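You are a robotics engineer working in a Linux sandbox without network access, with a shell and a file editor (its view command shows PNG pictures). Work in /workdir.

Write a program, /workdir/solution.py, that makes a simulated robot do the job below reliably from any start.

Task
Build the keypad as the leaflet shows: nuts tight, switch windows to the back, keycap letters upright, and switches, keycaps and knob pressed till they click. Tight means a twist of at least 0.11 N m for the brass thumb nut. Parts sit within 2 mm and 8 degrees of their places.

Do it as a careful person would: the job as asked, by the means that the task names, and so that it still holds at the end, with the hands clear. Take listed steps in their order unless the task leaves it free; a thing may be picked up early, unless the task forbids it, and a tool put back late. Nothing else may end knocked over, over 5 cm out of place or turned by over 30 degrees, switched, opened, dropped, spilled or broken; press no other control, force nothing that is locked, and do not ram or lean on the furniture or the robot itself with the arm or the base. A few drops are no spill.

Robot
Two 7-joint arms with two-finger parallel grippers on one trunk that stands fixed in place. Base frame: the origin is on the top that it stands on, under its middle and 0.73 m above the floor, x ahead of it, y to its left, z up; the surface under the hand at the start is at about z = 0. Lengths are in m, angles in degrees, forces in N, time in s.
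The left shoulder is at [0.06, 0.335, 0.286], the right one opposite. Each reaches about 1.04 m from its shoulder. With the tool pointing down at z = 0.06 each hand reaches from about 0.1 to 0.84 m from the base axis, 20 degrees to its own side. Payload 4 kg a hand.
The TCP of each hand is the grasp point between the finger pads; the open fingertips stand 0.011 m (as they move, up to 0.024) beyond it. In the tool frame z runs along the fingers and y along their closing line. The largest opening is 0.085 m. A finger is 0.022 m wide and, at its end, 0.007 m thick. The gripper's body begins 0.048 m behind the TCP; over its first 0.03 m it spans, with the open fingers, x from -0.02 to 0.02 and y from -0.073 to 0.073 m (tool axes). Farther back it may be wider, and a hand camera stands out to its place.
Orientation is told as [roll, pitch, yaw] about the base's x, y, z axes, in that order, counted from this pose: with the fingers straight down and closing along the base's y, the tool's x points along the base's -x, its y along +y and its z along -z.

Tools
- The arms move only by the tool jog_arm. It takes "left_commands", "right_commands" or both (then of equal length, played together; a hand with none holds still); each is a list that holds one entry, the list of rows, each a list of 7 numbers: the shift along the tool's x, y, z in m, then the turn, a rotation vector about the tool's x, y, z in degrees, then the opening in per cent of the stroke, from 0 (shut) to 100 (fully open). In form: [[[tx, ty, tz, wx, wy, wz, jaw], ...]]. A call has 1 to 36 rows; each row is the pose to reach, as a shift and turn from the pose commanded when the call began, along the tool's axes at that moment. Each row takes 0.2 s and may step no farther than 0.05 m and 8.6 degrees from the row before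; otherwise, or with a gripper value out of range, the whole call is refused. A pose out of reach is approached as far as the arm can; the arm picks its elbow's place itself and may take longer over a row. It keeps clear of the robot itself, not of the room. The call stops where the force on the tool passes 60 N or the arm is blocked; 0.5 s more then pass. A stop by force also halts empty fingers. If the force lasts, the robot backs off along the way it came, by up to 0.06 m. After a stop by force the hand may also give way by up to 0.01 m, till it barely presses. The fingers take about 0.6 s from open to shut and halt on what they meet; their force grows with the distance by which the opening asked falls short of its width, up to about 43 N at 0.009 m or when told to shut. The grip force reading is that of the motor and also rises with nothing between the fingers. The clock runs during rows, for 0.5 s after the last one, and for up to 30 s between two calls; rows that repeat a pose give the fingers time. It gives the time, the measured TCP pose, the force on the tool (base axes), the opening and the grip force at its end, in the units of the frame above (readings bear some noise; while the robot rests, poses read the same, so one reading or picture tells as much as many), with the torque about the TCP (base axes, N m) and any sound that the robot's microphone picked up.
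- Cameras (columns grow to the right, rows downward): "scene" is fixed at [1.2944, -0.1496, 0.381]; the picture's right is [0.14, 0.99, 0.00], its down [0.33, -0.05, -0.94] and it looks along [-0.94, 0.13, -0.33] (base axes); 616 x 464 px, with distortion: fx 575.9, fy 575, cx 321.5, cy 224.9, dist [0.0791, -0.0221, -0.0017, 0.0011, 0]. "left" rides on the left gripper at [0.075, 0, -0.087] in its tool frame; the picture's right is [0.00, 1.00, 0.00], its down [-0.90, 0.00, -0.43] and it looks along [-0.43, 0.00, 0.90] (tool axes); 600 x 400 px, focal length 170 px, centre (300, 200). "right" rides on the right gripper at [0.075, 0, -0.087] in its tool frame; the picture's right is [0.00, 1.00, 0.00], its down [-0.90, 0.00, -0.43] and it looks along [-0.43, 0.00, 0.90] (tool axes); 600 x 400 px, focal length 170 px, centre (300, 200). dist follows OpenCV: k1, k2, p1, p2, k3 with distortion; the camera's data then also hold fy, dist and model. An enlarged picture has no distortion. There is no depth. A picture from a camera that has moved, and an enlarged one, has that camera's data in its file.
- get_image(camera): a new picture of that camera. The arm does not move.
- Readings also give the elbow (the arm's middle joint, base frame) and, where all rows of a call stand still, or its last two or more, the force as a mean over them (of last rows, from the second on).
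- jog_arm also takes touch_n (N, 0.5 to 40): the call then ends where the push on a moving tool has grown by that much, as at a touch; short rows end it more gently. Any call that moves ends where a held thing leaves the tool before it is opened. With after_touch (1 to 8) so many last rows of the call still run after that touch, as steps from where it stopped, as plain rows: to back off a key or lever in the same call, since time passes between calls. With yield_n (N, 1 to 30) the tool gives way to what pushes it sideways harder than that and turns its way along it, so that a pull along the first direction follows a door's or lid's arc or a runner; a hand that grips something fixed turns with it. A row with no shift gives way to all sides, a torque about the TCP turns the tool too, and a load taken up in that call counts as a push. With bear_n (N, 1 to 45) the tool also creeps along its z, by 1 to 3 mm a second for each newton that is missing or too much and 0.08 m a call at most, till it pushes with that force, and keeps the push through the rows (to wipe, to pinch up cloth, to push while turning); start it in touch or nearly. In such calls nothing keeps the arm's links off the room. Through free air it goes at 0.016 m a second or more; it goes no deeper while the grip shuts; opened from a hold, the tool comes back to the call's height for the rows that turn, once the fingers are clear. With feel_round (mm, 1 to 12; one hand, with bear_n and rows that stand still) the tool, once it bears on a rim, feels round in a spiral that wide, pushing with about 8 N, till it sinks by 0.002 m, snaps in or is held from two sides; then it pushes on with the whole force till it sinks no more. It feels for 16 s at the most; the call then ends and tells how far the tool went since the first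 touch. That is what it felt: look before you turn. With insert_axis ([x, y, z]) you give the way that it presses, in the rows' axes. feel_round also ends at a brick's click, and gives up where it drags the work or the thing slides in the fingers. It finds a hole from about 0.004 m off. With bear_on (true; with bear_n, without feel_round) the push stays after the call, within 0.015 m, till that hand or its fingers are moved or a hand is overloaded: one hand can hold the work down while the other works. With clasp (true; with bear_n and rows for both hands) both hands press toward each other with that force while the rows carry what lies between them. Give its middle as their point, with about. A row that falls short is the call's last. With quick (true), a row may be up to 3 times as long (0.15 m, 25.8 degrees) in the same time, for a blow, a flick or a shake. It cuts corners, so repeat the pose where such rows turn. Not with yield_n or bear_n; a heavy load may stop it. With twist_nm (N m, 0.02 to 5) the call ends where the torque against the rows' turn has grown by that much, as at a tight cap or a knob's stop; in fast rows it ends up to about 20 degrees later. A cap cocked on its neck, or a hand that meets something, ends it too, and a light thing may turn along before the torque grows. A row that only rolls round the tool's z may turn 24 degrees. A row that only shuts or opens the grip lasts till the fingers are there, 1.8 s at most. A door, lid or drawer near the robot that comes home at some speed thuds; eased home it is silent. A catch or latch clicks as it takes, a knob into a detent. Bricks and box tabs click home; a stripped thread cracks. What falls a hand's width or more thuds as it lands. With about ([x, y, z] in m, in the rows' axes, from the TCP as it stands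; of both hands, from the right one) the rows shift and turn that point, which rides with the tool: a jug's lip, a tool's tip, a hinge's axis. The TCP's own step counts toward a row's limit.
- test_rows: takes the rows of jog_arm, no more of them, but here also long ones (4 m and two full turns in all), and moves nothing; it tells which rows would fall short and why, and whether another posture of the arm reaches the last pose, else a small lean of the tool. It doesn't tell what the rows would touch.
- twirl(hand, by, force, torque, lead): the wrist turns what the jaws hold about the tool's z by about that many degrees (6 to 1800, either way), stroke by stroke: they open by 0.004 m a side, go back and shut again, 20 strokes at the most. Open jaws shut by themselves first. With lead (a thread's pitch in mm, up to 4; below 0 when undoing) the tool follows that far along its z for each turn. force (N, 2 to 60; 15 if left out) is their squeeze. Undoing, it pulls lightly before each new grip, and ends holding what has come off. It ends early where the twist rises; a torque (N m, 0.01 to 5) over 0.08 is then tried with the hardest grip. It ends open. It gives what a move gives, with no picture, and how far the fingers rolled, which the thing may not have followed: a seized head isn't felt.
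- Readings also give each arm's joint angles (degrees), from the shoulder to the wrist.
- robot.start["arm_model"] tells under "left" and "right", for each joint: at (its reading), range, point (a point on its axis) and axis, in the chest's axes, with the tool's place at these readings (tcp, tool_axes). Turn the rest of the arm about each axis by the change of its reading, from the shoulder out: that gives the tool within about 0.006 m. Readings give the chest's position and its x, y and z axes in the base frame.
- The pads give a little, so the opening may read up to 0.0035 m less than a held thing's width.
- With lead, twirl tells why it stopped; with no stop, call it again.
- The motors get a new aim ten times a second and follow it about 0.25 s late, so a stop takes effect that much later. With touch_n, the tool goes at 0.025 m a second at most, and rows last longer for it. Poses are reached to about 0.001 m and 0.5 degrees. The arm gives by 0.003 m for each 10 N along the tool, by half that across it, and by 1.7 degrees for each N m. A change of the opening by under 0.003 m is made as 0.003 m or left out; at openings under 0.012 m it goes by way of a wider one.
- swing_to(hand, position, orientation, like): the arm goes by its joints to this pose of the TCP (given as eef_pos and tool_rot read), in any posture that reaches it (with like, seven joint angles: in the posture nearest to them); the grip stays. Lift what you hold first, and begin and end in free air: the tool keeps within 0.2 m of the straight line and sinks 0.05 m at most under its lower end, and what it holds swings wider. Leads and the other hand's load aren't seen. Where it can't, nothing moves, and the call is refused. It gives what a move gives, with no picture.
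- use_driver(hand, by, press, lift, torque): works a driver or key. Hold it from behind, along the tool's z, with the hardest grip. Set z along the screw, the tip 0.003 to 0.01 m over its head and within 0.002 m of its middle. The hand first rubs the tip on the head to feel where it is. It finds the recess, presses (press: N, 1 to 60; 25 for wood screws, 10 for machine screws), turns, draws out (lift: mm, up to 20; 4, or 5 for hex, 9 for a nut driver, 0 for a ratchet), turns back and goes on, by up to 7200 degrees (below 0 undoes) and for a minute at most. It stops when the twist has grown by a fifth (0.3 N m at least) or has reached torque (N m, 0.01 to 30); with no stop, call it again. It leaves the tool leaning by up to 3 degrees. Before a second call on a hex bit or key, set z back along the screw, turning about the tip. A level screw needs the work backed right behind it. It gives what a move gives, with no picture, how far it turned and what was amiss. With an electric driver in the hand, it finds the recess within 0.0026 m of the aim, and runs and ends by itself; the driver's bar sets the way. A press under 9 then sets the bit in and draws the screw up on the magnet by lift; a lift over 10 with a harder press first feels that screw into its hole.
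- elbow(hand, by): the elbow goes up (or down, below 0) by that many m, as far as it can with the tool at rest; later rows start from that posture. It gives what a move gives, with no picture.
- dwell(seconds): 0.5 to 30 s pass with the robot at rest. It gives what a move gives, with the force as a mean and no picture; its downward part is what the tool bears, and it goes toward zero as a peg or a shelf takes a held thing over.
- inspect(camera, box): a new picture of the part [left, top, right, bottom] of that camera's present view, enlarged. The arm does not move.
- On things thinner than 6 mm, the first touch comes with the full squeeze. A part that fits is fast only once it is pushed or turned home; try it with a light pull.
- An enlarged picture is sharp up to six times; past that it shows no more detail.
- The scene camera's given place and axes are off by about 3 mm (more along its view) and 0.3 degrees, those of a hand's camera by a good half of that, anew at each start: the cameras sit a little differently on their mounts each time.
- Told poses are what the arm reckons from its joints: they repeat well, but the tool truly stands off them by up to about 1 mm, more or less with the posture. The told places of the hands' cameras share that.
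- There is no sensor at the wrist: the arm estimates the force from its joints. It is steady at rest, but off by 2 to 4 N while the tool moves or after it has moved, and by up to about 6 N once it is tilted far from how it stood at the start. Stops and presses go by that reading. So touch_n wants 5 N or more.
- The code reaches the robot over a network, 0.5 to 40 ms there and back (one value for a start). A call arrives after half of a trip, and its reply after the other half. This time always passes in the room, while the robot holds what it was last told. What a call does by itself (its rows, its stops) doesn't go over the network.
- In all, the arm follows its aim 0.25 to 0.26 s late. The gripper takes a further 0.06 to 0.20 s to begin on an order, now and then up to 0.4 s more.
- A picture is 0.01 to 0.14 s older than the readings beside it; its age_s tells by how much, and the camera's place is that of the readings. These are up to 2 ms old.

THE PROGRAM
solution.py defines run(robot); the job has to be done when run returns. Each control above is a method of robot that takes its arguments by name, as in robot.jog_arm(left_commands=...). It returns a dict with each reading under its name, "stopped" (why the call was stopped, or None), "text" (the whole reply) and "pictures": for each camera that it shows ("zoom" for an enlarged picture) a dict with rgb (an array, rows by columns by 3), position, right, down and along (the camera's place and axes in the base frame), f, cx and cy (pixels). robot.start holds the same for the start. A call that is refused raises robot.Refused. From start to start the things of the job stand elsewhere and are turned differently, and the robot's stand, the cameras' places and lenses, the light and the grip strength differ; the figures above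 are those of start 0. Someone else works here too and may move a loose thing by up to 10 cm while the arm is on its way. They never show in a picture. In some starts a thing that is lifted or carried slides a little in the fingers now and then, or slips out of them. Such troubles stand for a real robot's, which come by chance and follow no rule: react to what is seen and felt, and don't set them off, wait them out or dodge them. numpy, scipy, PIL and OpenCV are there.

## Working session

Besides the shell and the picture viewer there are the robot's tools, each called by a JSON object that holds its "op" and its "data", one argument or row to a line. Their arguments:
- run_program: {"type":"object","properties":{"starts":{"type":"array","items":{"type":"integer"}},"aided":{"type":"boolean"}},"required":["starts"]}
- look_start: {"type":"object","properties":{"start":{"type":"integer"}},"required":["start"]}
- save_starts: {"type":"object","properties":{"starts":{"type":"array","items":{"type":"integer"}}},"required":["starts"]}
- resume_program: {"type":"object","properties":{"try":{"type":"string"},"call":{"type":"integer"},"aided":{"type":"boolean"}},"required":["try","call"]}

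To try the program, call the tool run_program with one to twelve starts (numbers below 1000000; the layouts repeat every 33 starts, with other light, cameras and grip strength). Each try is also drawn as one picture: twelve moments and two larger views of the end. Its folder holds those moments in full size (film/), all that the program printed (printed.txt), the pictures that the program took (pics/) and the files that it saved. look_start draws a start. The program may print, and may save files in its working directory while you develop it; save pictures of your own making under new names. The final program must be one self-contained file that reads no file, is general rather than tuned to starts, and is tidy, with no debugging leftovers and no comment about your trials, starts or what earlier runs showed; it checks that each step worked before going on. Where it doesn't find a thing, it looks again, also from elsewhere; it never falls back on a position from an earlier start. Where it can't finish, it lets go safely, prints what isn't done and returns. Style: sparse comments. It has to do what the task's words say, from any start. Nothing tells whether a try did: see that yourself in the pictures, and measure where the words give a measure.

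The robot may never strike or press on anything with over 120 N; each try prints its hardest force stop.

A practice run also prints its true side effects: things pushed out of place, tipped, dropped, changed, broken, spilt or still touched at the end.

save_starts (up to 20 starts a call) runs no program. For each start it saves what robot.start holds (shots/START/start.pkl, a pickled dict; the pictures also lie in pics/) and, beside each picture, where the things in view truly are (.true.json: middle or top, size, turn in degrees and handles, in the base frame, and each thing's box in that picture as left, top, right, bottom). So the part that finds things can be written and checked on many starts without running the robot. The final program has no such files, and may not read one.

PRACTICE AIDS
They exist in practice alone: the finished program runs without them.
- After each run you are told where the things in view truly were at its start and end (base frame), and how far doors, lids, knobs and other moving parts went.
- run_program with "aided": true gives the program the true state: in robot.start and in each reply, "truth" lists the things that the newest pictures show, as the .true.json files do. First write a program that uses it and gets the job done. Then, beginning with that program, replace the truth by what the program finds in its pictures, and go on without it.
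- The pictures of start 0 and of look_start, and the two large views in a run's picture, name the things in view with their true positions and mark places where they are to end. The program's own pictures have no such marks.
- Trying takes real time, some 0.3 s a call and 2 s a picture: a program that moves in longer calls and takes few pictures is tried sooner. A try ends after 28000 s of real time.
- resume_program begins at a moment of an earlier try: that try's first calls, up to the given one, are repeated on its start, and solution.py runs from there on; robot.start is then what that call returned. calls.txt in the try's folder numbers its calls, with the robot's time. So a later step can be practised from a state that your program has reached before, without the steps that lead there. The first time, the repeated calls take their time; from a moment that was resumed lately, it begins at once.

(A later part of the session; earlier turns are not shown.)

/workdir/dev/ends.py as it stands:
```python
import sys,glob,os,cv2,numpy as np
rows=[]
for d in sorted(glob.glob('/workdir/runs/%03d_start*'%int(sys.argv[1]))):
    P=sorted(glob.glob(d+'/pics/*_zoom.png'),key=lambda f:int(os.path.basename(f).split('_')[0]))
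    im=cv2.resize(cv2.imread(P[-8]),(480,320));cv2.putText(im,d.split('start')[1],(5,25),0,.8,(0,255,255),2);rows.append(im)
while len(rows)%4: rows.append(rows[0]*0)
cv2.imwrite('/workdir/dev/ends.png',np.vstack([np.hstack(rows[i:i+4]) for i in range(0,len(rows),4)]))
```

{"op": "run_program", "data": {
  "starts": [309,310,311,312,313,314,315,316,317,318,319,320]
}}

```text
start 309: the program ran to its end; ended at 1101 s after 712 calls; force stops 0; side effects: none; picture: runs/066_start309/film.png
truly, at the start (base frame, m): keypad base middle [0.343, 0.079, 0.016], turned 9.0 degrees; keypad circuit board middle [0.244, 0.35, 0.019], turned 59.0 degrees; switch plate middle [0.379, 0.296, 0.019], turned -113.0 degrees; brass thumb nut middle [0.204, 0.22, 0.006], turned -114.0 degrees; brass thumb nut middle [0.241, 0.173, 0.006], turned -18.0 degrees; yellow key switch middle [0.455, -0.026, 0.009], turned 85.0 degrees; red key switch middle [0.37, -0.052, 0.009], turned -145.0 degrees; green key switch middle [0.174, -0.224, 0.009], turned 159.0 degrees; blue key switch middle [0.428, -0.255, 0.009], turned -59.0 degrees; purple key switch middle [0.363, 0.163, 0.009], turned 103.0 degrees; yellow keycap middle [0.322, -0.271, 0.019], turned -110.0 degrees; red keycap middle [0.425, -0.207, 0.005], turned -24.0 degrees; green keycap middle [0.128, 0.193, 0.005], turned 165.0 degrees; blue keycap middle [0.221, -0.069, 0.005], turned -111.0 degrees; purple keycap middle [0.404, -0.099, 0.005], turned -117.0 degrees; volume knob middle [0.142, -0.029, 0.008], turned 7.0 degrees
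truly, at the end (base frame, m): keypad base middle [0.348, 0.075, 0.016], turned 5.0 degrees; keypad circuit board middle [0.347, 0.075, 0.024], turned 5.0 degrees; switch plate middle [0.348, 0.074, 0.018], turned 5.0 degrees; brass thumb nut middle [0.425, 0.089, 0.027], turned -165.0 degrees; brass thumb nut middle [0.269, 0.076, 0.027], turned -31.0 degrees; yellow key switch middle [0.351, 0.065, 0.022], turned 5.0 degrees; red key switch middle [0.349, 0.084, 0.022], turned 5.0 degrees; green key switch middle [0.332, 0.063, 0.022], turned 4.0 degrees; blue key switch middle [0.37, 0.067, 0.022], turned 5.0 degrees; purple key switch middle [0.401, 0.069, 0.022], turned 5.0 degrees; yellow keycap middle [0.351, 0.065, 0.033], turned 5.0 degrees; red keycap middle [0.349, 0.084, 0.033], turned 5.0 degrees; green keycap middle [0.332, 0.063, 0.033], turned 5.0 degrees; blue keycap middle [0.37, 0.067, 0.033], turned 5.0 degrees; purple keycap middle [0.401, 0.069, 0.033], turned 5.0 degrees; volume knob middle [0.302, 0.071, 0.031], turned 41.0 degrees
the green switch is not where it should be
The keypad is built.

start 310: the program ran to its end; ended at 1173 s after 794 calls; force stops 0; side effects: none; picture: runs/066_start310/film.png
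truly, at the start (base frame, m): keypad base middle [0.26, 0.079, 0.016], turned -125.0 degrees; keypad circuit board middle [0.192, 0.462, 0.01], turned -134.0 degrees; switch plate middle [0.433, 0.297, 0.019], turned -81.0 degrees; brass thumb nut middle [0.37, 0.414, 0.006], turned 93.0 degrees; brass thumb nut middle [0.406, 0.024, 0.006], turned -168.0 degrees; yellow key switch middle [0.227, -0.142, 0.009], turned 18.0 degrees; red key switch middle [0.148, -0.117, 0.009], turned 175.0 degrees; green key switch middle [0.444, -0.229, 0.009], turned 111.0 degrees; blue key switch middle [0.219, -0.071, 0.008], turned 16.0 degrees; purple key switch middle [0.459, 0.157, 0.009], turned 22.0 degrees; yellow keycap middle [0.401, -0.228, 0.005], turned -101.0 degrees; red keycap middle [0.319, -0.259, 0.019], turned 120.0 degrees; green keycap middle [0.157, 0.181, 0.005], turned 25.0 degrees; purple keycap middle [0.174, -0.212, 0.005], turned -114.0 degrees; volume knob middle [0.318, 0.198, 0.008], turned -98.0 degrees; keypad leaflet middle [0.595, 0.083, 0.133], turned -88.0 degrees
truly, at the end (base frame, m): keypad base middle [0.25, 0.075, 0.016], turned -131.0 degrees; keypad circuit board middle [0.25, 0.076, 0.024], turned -131.0 degrees; switch plate middle [0.25, 0.075, 0.018], turned -131.0 degrees; brass thumb nut middle [0.204, 0.011, 0.027], turned 19.0 degrees; brass thumb nut middle [0.307, 0.129, 0.027], turned -170.0 degrees; yellow key switch middle [0.242, 0.08, 0.022], turned -132.0 degrees; red key switch middle [0.256, 0.068, 0.022], turned -131.0 degrees; green key switch middle [0.254, 0.095, 0.022], turned -131.0 degrees; purple key switch middle [0.208, 0.042, 0.022], turned -131.0 degrees; yellow keycap middle [0.242, 0.08, 0.033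], turned -131.0 degrees; red keycap middle [0.256, 0.068, 0.033], turned -131.0 degrees; green keycap middle [0.254, 0.095, 0.033], turned -131.0 degrees; blue keycap middle [0.229, 0.066, 0.033], turned -132.0 degrees; purple keycap middle [0.208, 0.042, 0.033], turned -131.0 degrees; volume knob middle [0.28, 0.11, 0.031], turned -161.0 degrees; black parts block middle [0.284, -0.187, 0.007], turned -95.0 degrees
the blue switch is not where it should be
The keypad is built.

start 311: the program ran to its end; ended at 1008 s after 723 calls; force stops 0; side effects: none; picture: runs/066_start311/film.png
truly, at the start (base frame, m): keypad base middle [0.456, 0.017, 0.016], turned -176.0 degrees; keypad circuit board middle [0.142, -0.097, 0.01], turned -86.0 degrees; switch plate middle [0.265, 0.146, 0.019], turned -12.0 degrees; brass thumb nut middle [0.245, -0.208, 0.006], turned 73.0 degrees; brass thumb nut middle [0.406, -0.075, 0.006], turned 50.0 degrees; yellow key switch middle [0.519, -0.099, 0.009], turned 83.0 degrees; red key switch middle [0.636, -0.111, 0.009], turned -81.0 degrees; green key switch middle [0.572, -0.013, 0.009], turned -144.0 degrees; blue key switch middle [0.898, -0.049, 0.009], turned 60.0 degrees; purple key switch middle [0.442, -0.136, 0.009], turned 44.0 degrees; yellow keycap middle [0.563, -0.082, 0.005], turned -117.0 degrees; red keycap middle [0.793, 0.026, 0.019], turned -114.0 degrees; green keycap middle [0.599, 0.12, 0.005], turned 104.0 degrees; blue keycap middle [0.829, 0.184, 0.005], turned 85.0 degrees; purple keycap middle [0.58, 0.173, 0.005], turned -88.0 degrees; volume knob middle [0.468, -0.093, 0.008], turned 137.0 degrees
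truly, at the end (base frame, m): keypad base middle [0.455, 0.016, 0.016], turned -179.0 degrees; keypad circuit board middle [0.455, 0.016, 0.024], turned -179.0 degrees; switch plate middle [0.455, 0.016, 0.018], turned -179.0 degrees; brass thumb nut middle [0.377, 0.006, 0.027], turned 77.0 degrees; brass thumb nut middle [0.533, 0.01, 0.027], turned 62.0 degrees; yellow key switch middle [0.453, 0.025, 0.022], turned -179.0 degrees; red key switch middle [0.453, 0.006, 0.022], turned -179.0 degrees; green key switch middle [0.472, 0.026, 0.022], turned -179.0 degrees; purple key switch middle [0.402, 0.025, 0.022], turned -179.0 degrees; yellow keycap middle [0.453, 0.025, 0.033], turned -179.0 degrees; red keycap middle [0.453, 0.006, 0.033], turned -179.0 degrees; green keycap middle [0.472, 0.026, 0.033], turned -179.0 degrees; blue keycap middle [0.434, 0.025, 0.033], turned -179.0 degrees; purple keycap middle [0.402, 0.025, 0.033], turned -179.0 degrees; volume knob middle [0.501, 0.017, 0.031], turned 152.0 degrees; keypad leaflet middle [0.504, 0.32, 0.133], turned 0.0 degrees
The keypad is built.

start 312: the program ran to its end; ended at 1013 s after 696 calls; force stops 0; side effects: none; picture: runs/066_start312/film.png
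truly, at the start (base frame, m): keypad base middle [0.289, -0.106, 0.016], turned 0.0 degrees; keypad circuit board middle [0.125, 0.167, 0.01], turned 131.0 degrees; switch plate middle [0.337, 0.091, 0.019], turned -89.0 degrees; brass thumb nut middle [0.16, 0.195, 0.006], turned 66.0 degrees; yellow key switch middle [0.353, -0.445, 0.009], turned -147.0 degrees; red key switch middle [0.254, -0.218, 0.009], turned 171.0 degrees; green key switch middle [0.328, -0.36, 0.009], turned 82.0 degrees; blue key switch middle [0.403, 0.014, 0.009], turned -126.0 degrees; purple key switch middle [0.324, -0.301, 0.009], turned -169.0 degrees; red keycap middle [0.345, -0.186, 0.005], turned 71.0 degrees; green keycap middle [0.135, -0.091, 0.005], turned -111.0 degrees; blue keycap middle [0.189, -0.359, 0.019], turned 49.0 degrees; volume knob middle [0.357, 0.231, 0.008], turned 3.0 degrees; keypad leaflet middle [0.547, -0.222, 0.133], turned -94.0 degrees; black parts block middle [0.237, -0.365, 0.007], turned -83.0 degrees; board rest middle [0.295, 0.103, 0.008], turned -89.0 degrees
truly, at the end (base frame, m): keypad base middle [0.282, -0.11, 0.016], turned -11.0 degrees; keypad circuit board middle [0.282, -0.11, 0.024], turned -11.0 degrees; switch plate middle [0.282, -0.11, 0.018], turned -11.0 degrees; brass thumb nut middle [0.36, -0.117, 0.027], turned 15.0 degrees; brass thumb nut middle [0.207, -0.087, 0.027], turned 146.0 degrees; yellow key switch middle [0.282, -0.12, 0.022], turned -11.0 degrees; red key switch middle [0.286, -0.101, 0.022], turned -11.0 degrees; green key switch middle [0.263, -0.116, 0.022], turned -11.0 degrees; blue key switch middle [0.301, -0.124, 0.022], turned -11.0 degrees; purple key switch middle [0.332, -0.13, 0.022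], turned -11.0 degrees; yellow keycap middle [0.282, -0.12, 0.033], turned -11.0 degrees; red keycap middle [0.286, -0.101, 0.033], turned -11.0 degrees; green keycap middle [0.263, -0.116, 0.033], turned -12.0 degrees; blue keycap middle [0.301, -0.124, 0.033], turned -11.0 degrees; purple keycap middle [0.332, -0.13, 0.033], turned -11.0 degrees; volume knob middle [0.237, -0.101, 0.031], turned -57.0 degrees
The keypad is built.

start 313: the program ran to its end; ended at 1137 s after 819 calls; force stops 0; side effects: none; picture: runs/066_start313/film.png
truly, at the start (base frame, m): keypad base middle [0.602, -0.02, 0.016], turned -120.0 degrees; keypad circuit board middle [0.923, 0.074, 0.018], turned 11.0 degrees; switch plate middle [0.853, -0.054, 0.019], turned 170.0 degrees; brass thumb nut middle [0.879, 0.148, 0.006], turned 106.0 degrees; brass thumb nut middle [0.618, 0.181, 0.006], turned 137.0 degrees; yellow key switch middle [0.177, 0.07, 0.009], turned 171.0 degrees; red key switch middle [0.209, -0.004, 0.009], turned 166.0 degrees; green key switch middle [0.373, -0.09, 0.009], turned -103.0 degrees; blue key switch middle [0.711, 0.149, 0.009], turned -5.0 degrees; purple key switch middle [0.611, 0.144, 0.009], turned 23.0 degrees; yellow keycap middle [0.499, -0.036, 0.005], turned 48.0 degrees; red keycap middle [0.453, 0.153, 0.005], turned -102.0 degrees; green keycap middle [0.727, 0.08, 0.005], turned 105.0 degrees; blue keycap middle [0.233, -0.063, 0.005], turned -100.0 degrees; purple keycap middle [0.548, -0.147, 0.005], turned -109.0 degrees; volume knob middle [0.627, -0.147, 0.008], turned -88.0 degrees
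truly, at the end (base frame, m): keypad base middle [0.613, -0.002, 0.016], turned -130.0 degrees; keypad circuit board middle [0.613, -0.001, 0.024], turned -130.0 degrees; switch plate middle [0.613, -0.002, 0.018], turned -130.0 degrees; brass thumb nut middle [0.669, 0.053, 0.027], turned 45.0 degrees; brass thumb nut middle [0.569, -0.067, 0.027], turned 103.0 degrees; yellow key switch middle [0.604, 0.003, 0.022], turned -130.0 degrees; red key switch middle [0.619, -0.009, 0.022], turned -130.0 degrees; green key switch middle [0.617, 0.017, 0.022], turned -130.0 degrees; blue key switch middle [0.592, -0.012, 0.022], turned -130.0 degrees; purple key switch middle [0.572, -0.036, 0.022], turned -130.0 degrees; yellow keycap middle [0.604, 0.003, 0.033], turned -130.0 degrees; red keycap middle [0.619, -0.009, 0.033], turned -130.0 degrees; green keycap middle [0.617, 0.017, 0.033], turned -130.0 degrees; blue keycap middle [0.592, -0.012, 0.033], turned -129.0 degrees; purple keycap middle [0.572, -0.036, 0.033], turned -130.0 degrees; volume knob middle [0.643, 0.034, 0.031], turned -100.0 degrees
the plate is not where it should be
the plate is not where it should be
no hand can take the plate
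no hand can take the plate
no hand can take the plate
the left nut is not where it should be
the yellow keycap is not where it should be
The keypad is built.

start 314: the program ran to its end; ended at 1107 s after 767 calls; force stops 0; side effects: none; picture: runs/066_start314/film.png
truly, at the start (base frame, m): keypad base middle [0.319, 0.108, 0.016], turned -25.0 degrees; keypad circuit board middle [0.186, 0.427, 0.01], turned 80.0 degrees; switch plate middle [0.413, 0.282, 0.019], turned -97.0 degrees; brass thumb nut middle [0.252, 0.199, 0.006], turned -156.0 degrees; brass thumb nut middle [0.455, 0.412, 0.006], turned -177.0 degrees; yellow key switch middle [0.282, -0.376, 0.009], turned 100.0 degrees; red key switch middle [0.317, -0.025, 0.009], turned 61.0 degrees; green key switch middle [0.248, -0.082, 0.007], turned 89.0 degrees; blue key switch middle [0.369, -0.24, 0.009], turned -24.0 degrees; purple key switch middle [0.388, -0.187, 0.009], turned 101.0 degrees; yellow keycap middle [0.457, -0.031, 0.005], turned -169.0 degrees; red keycap middle [0.451, 0.136, 0.005], turned 11.0 degrees; green keycap middle [0.198, 0.196, 0.005], turned -152.0 degrees; blue keycap middle [0.438, -0.216, 0.005], turned -111.0 degrees; purple keycap middle [0.343, -0.142, 0.019], turned -100.0 degrees; volume knob middle [0.003, 0.226, 0.008], turned -74.0 degrees
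truly, at the end (base frame, m): keypad base middle [0.333, 0.076, 0.016], turned -25.0 degrees; keypad circuit board middle [0.333, 0.076, 0.024], turned -25.0 degrees; switch plate middle [0.333, 0.076, 0.018], turned -25.0 degrees; brass thumb nut middle [0.407, 0.05, 0.027], turned 155.0 degrees; brass thumb nut middle [0.266, 0.117, 0.027], turned 148.0 degrees; yellow key switch middle [0.331, 0.067, 0.022], turned -25.0 degrees; red key switch middle [0.339, 0.084, 0.022], turned -25.0 degrees; green key switch middle [0.313, 0.075, 0.022], turned -25.0 degrees; yellow keycap middle [0.331, 0.067, 0.033], turned -25.0 degrees; red keycap middle [0.339, 0.084, 0.033], turned -25.0 degrees; green keycap middle [0.313, 0.075, 0.033], turned -25.0 degrees; blue keycap middle [0.348, 0.059, 0.033], turned -25.0 degrees; purple keycap middle [0.377, 0.045, 0.033], turned -25.0 degrees; volume knob middle [0.291, 0.096, 0.031], turned -54.0 degrees; keypad leaflet middle [0.597, 0.06, 0.133], turned -90.0 degrees; board rest middle [0.373, 0.301, 0.008], turned -97.0 degrees
The keypad is built.

start 315: the program ran to its end; ended at 1212 s after 845 calls; force stops 0; side effects: none; picture: runs/066_start315/film.png
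truly, at the start (base frame, m): keypad base middle [0.43, 0.076, 0.016], turned -102.0 degrees; keypad circuit board middle [0.196, -0.137, 0.01], turned 167.0 degrees; switch plate middle [0.229, 0.148, 0.019], turned 1.0 degrees; brass thumb nut middle [0.514, -0.013, 0.006], turned -9.0 degrees; brass thumb nut middle [0.398, -0.27, 0.006], turned -150.0 degrees; yellow key switch middle [0.939, -0.038, 0.009], turned 17.0 degrees; red key switch middle [0.905, 0.085, 0.009], turned 49.0 degrees; green key switch middle [0.549, -0.004, 0.009], turned -33.0 degrees; blue key switch middle [0.612, -0.139, 0.009], turned -160.0 degrees; purple key switch middle [0.579, 0.075, 0.009], turned 146.0 degrees; yellow keycap middle [0.914, -0.137, 0.005], turned -56.0 degrees; red keycap middle [0.568, 0.153, 0.005], turned 149.0 degrees; green keycap middle [0.519, -0.075, 0.005], turned -150.0 degrees; blue keycap middle [0.633, 0.159, 0.005], turned -92.0 degrees; purple keycap middle [0.661, -0.057, 0.019], turned -43.0 degrees; volume knob middle [0.556, -0.156, 0.008], turned -1.0 degrees
truly, at the end (base frame, m): keypad base middle [0.439, 0.098, 0.016], turned -111.0 degrees; keypad circuit board middle [0.439, 0.098, 0.024], turned -112.0 degrees; switch plate middle [0.439, 0.099, 0.018], turned -111.0 degrees; brass thumb nut middle [0.475, 0.168, 0.027], turned 6.0 degrees; brass thumb nut middle [0.418, 0.023, 0.027], turned -109.0 degrees; yellow key switch middle [0.429, 0.1, 0.022], turned -111.0 degrees; red key switch middle [0.447, 0.093, 0.022], turned -111.0 degrees; green key switch middle [0.436, 0.118, 0.022], turned -111.0 degrees; blue key switch middle [0.422, 0.082, 0.022], turned -111.0 degrees; purple key switch middle [0.411, 0.053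, 0.022], turned -111.0 degrees; yellow keycap middle [0.429, 0.1, 0.033], turned -111.0 degrees; red keycap middle [0.447, 0.093, 0.033], turned -112.0 degrees; green keycap middle [0.436, 0.118, 0.033], turned -111.0 degrees; blue keycap middle [0.422, 0.082, 0.033], turned -111.0 degrees; purple keycap middle [0.411, 0.053, 0.033], turned -111.0 degrees; volume knob middle [0.456, 0.141, 0.031], turned 56.0 degrees
the green switch is not where it should be
The keypad is built.

start 316: the program ran to its end; ended at 932 s after 669 calls; force stops 0; side effects: none; picture: runs/066_start316/film.png
truly, at the start (base frame, m): keypad base middle [0.51, 0.013, 0.016], turned -179.0 degrees; keypad circuit board middle [0.892, 0.182, 0.01], turned 33.0 degrees; switch plate middle [0.728, 0.064, 0.019], turned 175.0 degrees; brass thumb nut middle [0.558, -0.153, 0.006], turned 111.0 degrees; brass thumb nut middle [0.591, -0.105, 0.006], turned 99.0 degrees; red key switch middle [0.256, -0.13, 0.009], turned -47.0 degrees; green key switch middle [0.209, -0.077, 0.009], turned -52.0 degrees; blue key switch middle [0.551, -0.106, 0.009], turned -84.0 degrees; purple key switch middle [0.589, 0.101, 0.009], turned -105.0 degrees; yellow keycap middle [0.506, 0.093, 0.005], turned 55.0 degrees; red keycap middle [0.37, 0.173, 0.005], turned -118.0 degrees; green keycap middle [0.187, 0.045, 0.019], turned 43.0 degrees; blue keycap middle [0.18, -0.197, 0.005], turned 142.0 degrees; purple keycap middle [0.434, -0.119, 0.005], turned 89.0 degrees; volume knob middle [0.46, 0.149, 0.008], turned 112.0 degrees; keypad leaflet middle [0.492, -0.301, 0.133], turned 179.0 degrees
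truly, at the end (base frame, m): keypad base middle [0.512, 0.013, 0.016], turned 174.0 degrees; keypad circuit board middle [0.512, 0.013, 0.024], turned 174.0 degrees; switch plate middle [0.512, 0.013, 0.018], turned 174.0 degrees; brass thumb nut middle [0.589, -0.003, 0.027], turned 111.0 degrees; brass thumb nut middle [0.434, 0.013, 0.027], turned 89.0 degrees; yellow key switch middle [0.511, 0.023, 0.022], turned 174.0 degrees; red key switch middle [0.509, 0.004, 0.022], turned 174.0 degrees; green key switch middle [0.53, 0.021, 0.022], turned 174.0 degrees; blue key switch middle [0.492, 0.024, 0.022], turned 174.0 degrees; purple key switch middle [0.461, 0.028, 0.022], turned 174.0 degrees; yellow keycap middle [0.511, 0.023, 0.033], turned 174.0 degrees; red keycap middle [0.509, 0.004, 0.033], turned 174.0 degrees; green keycap middle [0.53, 0.021, 0.033], turned 174.0 degrees; blue keycap middle [0.492, 0.024, 0.033], turned 174.0 degrees; purple keycap middle [0.461, 0.028, 0.033], turned 174.0 degrees; volume knob middle [0.558, 0.008, 0.031], turned 100.0 degrees
The keypad is built.

start 317: the program ran to its end; ended at 1153 s after 830 calls; force stops 0; side effects: none; picture: runs/066_start317/film.png
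truly, at the start (base frame, m): keypad base middle [0.305, 0.243, 0.016], turned -44.0 degrees; keypad circuit board middle [0.663, 0.097, 0.01], turned -9.0 degrees; switch plate middle [0.746, -0.059, 0.019], turned 179.0 degrees; brass thumb nut middle [0.878, 0.084, 0.006], turned 138.0 degrees; brass thumb nut middle [0.58, 0.027, 0.006], turned 14.0 degrees; yellow key switch middle [0.526, -0.12, 0.009], turned 99.0 degrees; red key switch middle [0.228, -0.116, 0.009], turned -145.0 degrees; green key switch middle [0.431, 0.152, 0.009], turned 173.0 degrees; blue key switch middle [0.544, 0.151, 0.009], turned 62.0 degrees; purple key switch middle [0.417, -0.079, 0.008], turned -50.0 degrees; yellow keycap middle [0.595, -0.077, 0.005], turned 0.0 degrees; red keycap middle [0.439, 0.091, 0.005], turned -135.0 degrees; green keycap middle [0.503, 0.007, 0.005], turned 19.0 degrees; blue keycap middle [0.078, -0.077, 0.005], turned 89.0 degrees; purple keycap middle [0.446, -0.007, 0.005], turned 80.0 degrees; volume knob middle [0.783, -0.246, 0.008], turned 92.0 degrees
truly, at the end (base frame, m): keypad base middle [0.279, 0.122, 0.016], turned 17.0 degrees; keypad circuit board middle [0.279, 0.122, 0.024], turned 17.0 degrees; switch plate middle [0.279, 0.122, 0.018], turned 17.0 degrees; brass thumb nut middle [0.202, 0.107, 0.027], turned 127.0 degrees; brass thumb nut middle [0.352, 0.152, 0.027], turned 37.0 degrees; yellow key switch middle [0.284, 0.113, 0.022], turned 17.0 degrees; green key switch middle [0.266, 0.108, 0.022], turned 17.0 degrees; blue key switch middle [0.302, 0.119, 0.022], turned 17.0 degrees; purple key switch middle [0.333, 0.128, 0.022], turned 17.0 degrees; yellow keycap middle [0.284, 0.113, 0.033], turned 17.0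 degrees; red keycap middle [0.278, 0.132, 0.033], turned 17.0 degrees; green keycap middle [0.266, 0.108, 0.033], turned 17.0 degrees; blue keycap middle [0.302, 0.119, 0.033], turned 17.0 degrees; purple keycap middle [0.333, 0.128, 0.033], turned 17.0 degrees; volume knob middle [0.235, 0.109, 0.031], turned 137.0 degrees; black parts block middle [0.28, -0.034, 0.007], turned -176.0 degrees
the right arm can't make way
The keypad is built.

start 318: the program ran to its end; ended at 957 s after 684 calls; force stops 0; side effects: none; picture: runs/066_start318/film.png
truly, at the start (base frame, m): keypad base middle [0.257, -0.138, 0.016], turned -9.0 degrees; keypad circuit board middle [0.183, 0.178, 0.024], turned 103.0 degrees; switch plate middle [0.312, 0.163, 0.019], turned -75.0 degrees; brass thumb nut middle [0.315, -0.069, 0.006], turned -118.0 degrees; brass thumb nut middle [0.28, 0.008, 0.006], turned -146.0 degrees; yellow key switch middle [0.321, -0.452, 0.009], turned -49.0 degrees; red key switch middle [0.38, -0.407, 0.009], turned 97.0 degrees; green key switch middle [0.243, -0.508, 0.009], turned -29.0 degrees; blue key switch middle [0.329, -0.258, 0.009], turned 171.0 degrees; yellow keycap middle [0.152, -0.268, 0.005], turned 16.0 degrees; green keycap middle [0.386, -0.257, 0.005], turned -152.0 degrees; blue keycap middle [0.229, -0.28, 0.019], turned 28.0 degrees; purple keycap middle [0.263, -0.367, 0.019], turned -131.0 degrees; volume knob middle [0.22, 0.013, 0.008], turned -124.0 degrees; keypad leaflet middle [0.559, -0.093, 0.133], turned -92.0 degrees; black parts block middle [0.25, -0.354, 0.007], turned -89.0 degrees
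truly, at the end (base frame, m): keypad base middle [0.266, -0.144, 0.016], turned -17.0 degrees; keypad circuit board middle [0.266, -0.144, 0.024], turned -17.0 degrees; switch plate middle [0.266, -0.144, 0.018], turned -17.0 degrees; brass thumb nut middle [0.194, -0.113, 0.027], turned -147.0 degrees; brass thumb nut middle [0.343, -0.158, 0.027], turned 163.0 degrees; yellow key switch middle [0.265, -0.154, 0.022], turned -17.0 degrees; red key switch middle [0.271, -0.135, 0.022], turned -17.0 degrees; green key switch middle [0.247, -0.148, 0.022], turned -17.0 degrees; blue key switch middle [0.284, -0.159, 0.022], turned -17.0 degrees; yellow keycap middle [0.265, -0.154, 0.033], turned -17.0 degrees; red keycap middle [0.271, -0.135, 0.033], turned -17.0 degrees; green keycap middle [0.247, -0.148, 0.033], turned -17.0 degrees; blue keycap middle [0.284, -0.159, 0.033], turned -16.0 degrees; purple keycap middle [0.314, -0.168, 0.033], turned -17.0 degrees; volume knob middle [0.222, -0.131, 0.031], turned -140.0 degrees; black parts block middle [0.25, -0.354, 0.007], turned -89.0 degrees
The keypad is built.

start 319: the program ran to its end; ended at 1462 s after 946 calls; force stops 0; side effects: none; picture: runs/066_start319/film.png
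truly, at the start (base frame, m): keypad base middle [0.613, 0.01, 0.016], turned -179.0 degrees; keypad circuit board middle [0.88, 0.145, 0.01], turned 14.0 degrees; switch plate middle [0.812, -0.038, 0.019], turned 160.0 degrees; brass thumb nut middle [0.785, -0.122, 0.006], turned -162.0 degrees; brass thumb nut middle [0.688, -0.114, 0.006], turned 56.0 degrees; yellow key switch middle [0.633, -0.132, 0.009], turned 171.0 degrees; red key switch middle [0.256, -0.115, 0.009], turned 123.0 degrees; green key switch middle [0.494, 0.097, 0.009], turned 35.0 degrees; blue key switch middle [0.371, -0.078, 0.009], turned -99.0 degrees; purple key switch middle [0.621, -0.051, 0.009], turned 133.0 degrees; yellow keycap middle [0.534, -0.13, 0.005], turned 58.0 degrees; red keycap middle [0.693, -0.055, 0.005], turned -75.0 degrees; green keycap middle [0.371, 0.134, 0.005], turned -53.0 degrees; blue keycap middle [0.285, 0.004, 0.019], turned 166.0 degrees; purple keycap middle [0.32, -0.097, 0.005], turned 11.0 degrees; volume knob middle [0.716, 0.093, 0.008], turned 99.0 degrees
truly, at the end (base frame, m): keypad base middle [0.288, 0.168, 0.016], turned -123.0 degrees; keypad circuit board middle [0.288, 0.168, 0.024], turned -123.0 degrees; switch plate middle [0.288, 0.168, 0.018], turned -123.0 degrees; brass thumb nut middle [0.253, 0.098, 0.027], turned -171.0 degrees; brass thumb nut middle [0.337, 0.229, 0.027], turned 110.0 degrees; yellow key switch middle [0.279, 0.172, 0.022], turned -123.0 degrees; red key switch middle [0.295, 0.162, 0.022], turned -123.0 degrees; green key switch middle [0.29, 0.188, 0.022], turned -123.0 degrees; blue key switch middle [0.269, 0.156, 0.022], turned -123.0 degrees; purple key switch middle [0.252, 0.129,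 0.022], turned -123.0 degrees; yellow keycap middle [0.279, 0.172, 0.033], turned -123.0 degrees; red keycap middle [0.295, 0.162, 0.033], turned -123.0 degrees; green keycap middle [0.29, 0.188, 0.033], turned -123.0 degrees; blue keycap middle [0.269, 0.156, 0.033], turned -123.0 degrees; purple keycap middle [0.252, 0.129, 0.033], turned -123.0 degrees; volume knob middle [0.313, 0.207, 0.031], turned 66.0 degrees
the purple keycap does not go in
The keypad is built.

start 320: the program ran to its end; ended at 989 s after 695 calls; force stops 0; side effects: none; picture: runs/066_start320/film.png
truly, at the start (base frame, m): keypad base middle [0.775, -0.195, 0.016], turned 158.0 degrees; keypad circuit board middle [0.219, -0.076, 0.01], turned 151.0 degrees; switch plate middle [0.27, 0.1, 0.019], turned -3.0 degrees; brass thumb nut middle [0.503, -0.025, 0.006], turned -44.0 degrees; brass thumb nut middle [0.375, -0.06, 0.006], turned -160.0 degrees; yellow key switch middle [0.487, 0.161, 0.009], turned 5.0 degrees; red key switch middle [0.666, 0.081, 0.009], turned -56.0 degrees; green key switch middle [0.516, 0.094, 0.009], turned -122.0 degrees; blue key switch middle [0.366, -0.131, 0.009], turned -166.0 degrees; purple key switch middle [0.495, -0.065, 0.009], turned -161.0 degrees; yellow keycap middle [0.523, -0.23, 0.005], turned 1.0 degrees; red keycap middle [0.457, -0.037, 0.005], turned 41.0 degrees; green keycap middle [0.558, 0.07, 0.005], turned 69.0 degrees; blue keycap middle [0.569, 0.115, 0.005], turned 92.0 degrees; purple keycap middle [0.63, -0.02, 0.019], turned -51.0 degrees; volume knob middle [0.394, 0.047, 0.008], turned 166.0 degrees
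truly, at the end (base frame, m): keypad base middle [0.434, -0.203, 0.016], turned -128.0 degrees; keypad circuit board middle [0.434, -0.203, 0.024], turned -128.0 degrees; switch plate middle [0.434, -0.203, 0.018], turned -129.0 degrees; brass thumb nut middle [0.391, -0.269, 0.027], turned -164.0 degrees; brass thumb nut middle [0.488, -0.147, 0.027], turned 160.0 degrees; yellow key switch middle [0.425, -0.199, 0.022], turned -129.0 degrees; red key switch middle [0.44, -0.211, 0.022], turned -129.0 degrees; green key switch middle [0.437, -0.184, 0.022], turned -129.0 degrees; blue key switch middle [0.413, -0.214, 0.022], turned -129.0 degrees; purple key switch middle [0.393, -0.239, 0.022], turned -129.0 degrees; yellow keycap middle [0.425, -0.199, 0.033], turned -129.0 degrees; red keycap middle [0.44, -0.211, 0.033], turned -128.0 degrees; green keycap middle [0.437, -0.184, 0.033], turned -128.0 degrees; blue keycap middle [0.413, -0.214, 0.033], turned -128.0 degrees; purple keycap middle [0.393, -0.239, 0.033], turned -129.0 degrees; volume knob middle [0.462, -0.167, 0.031], turned -176.0 degrees
The keypad is built.
```

```bash
cd /workdir; python3 dev/ends.py 66 2>&1 | tail -3; cmp solution.py dev/snap/66.py && echo same
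```

```text
same
```

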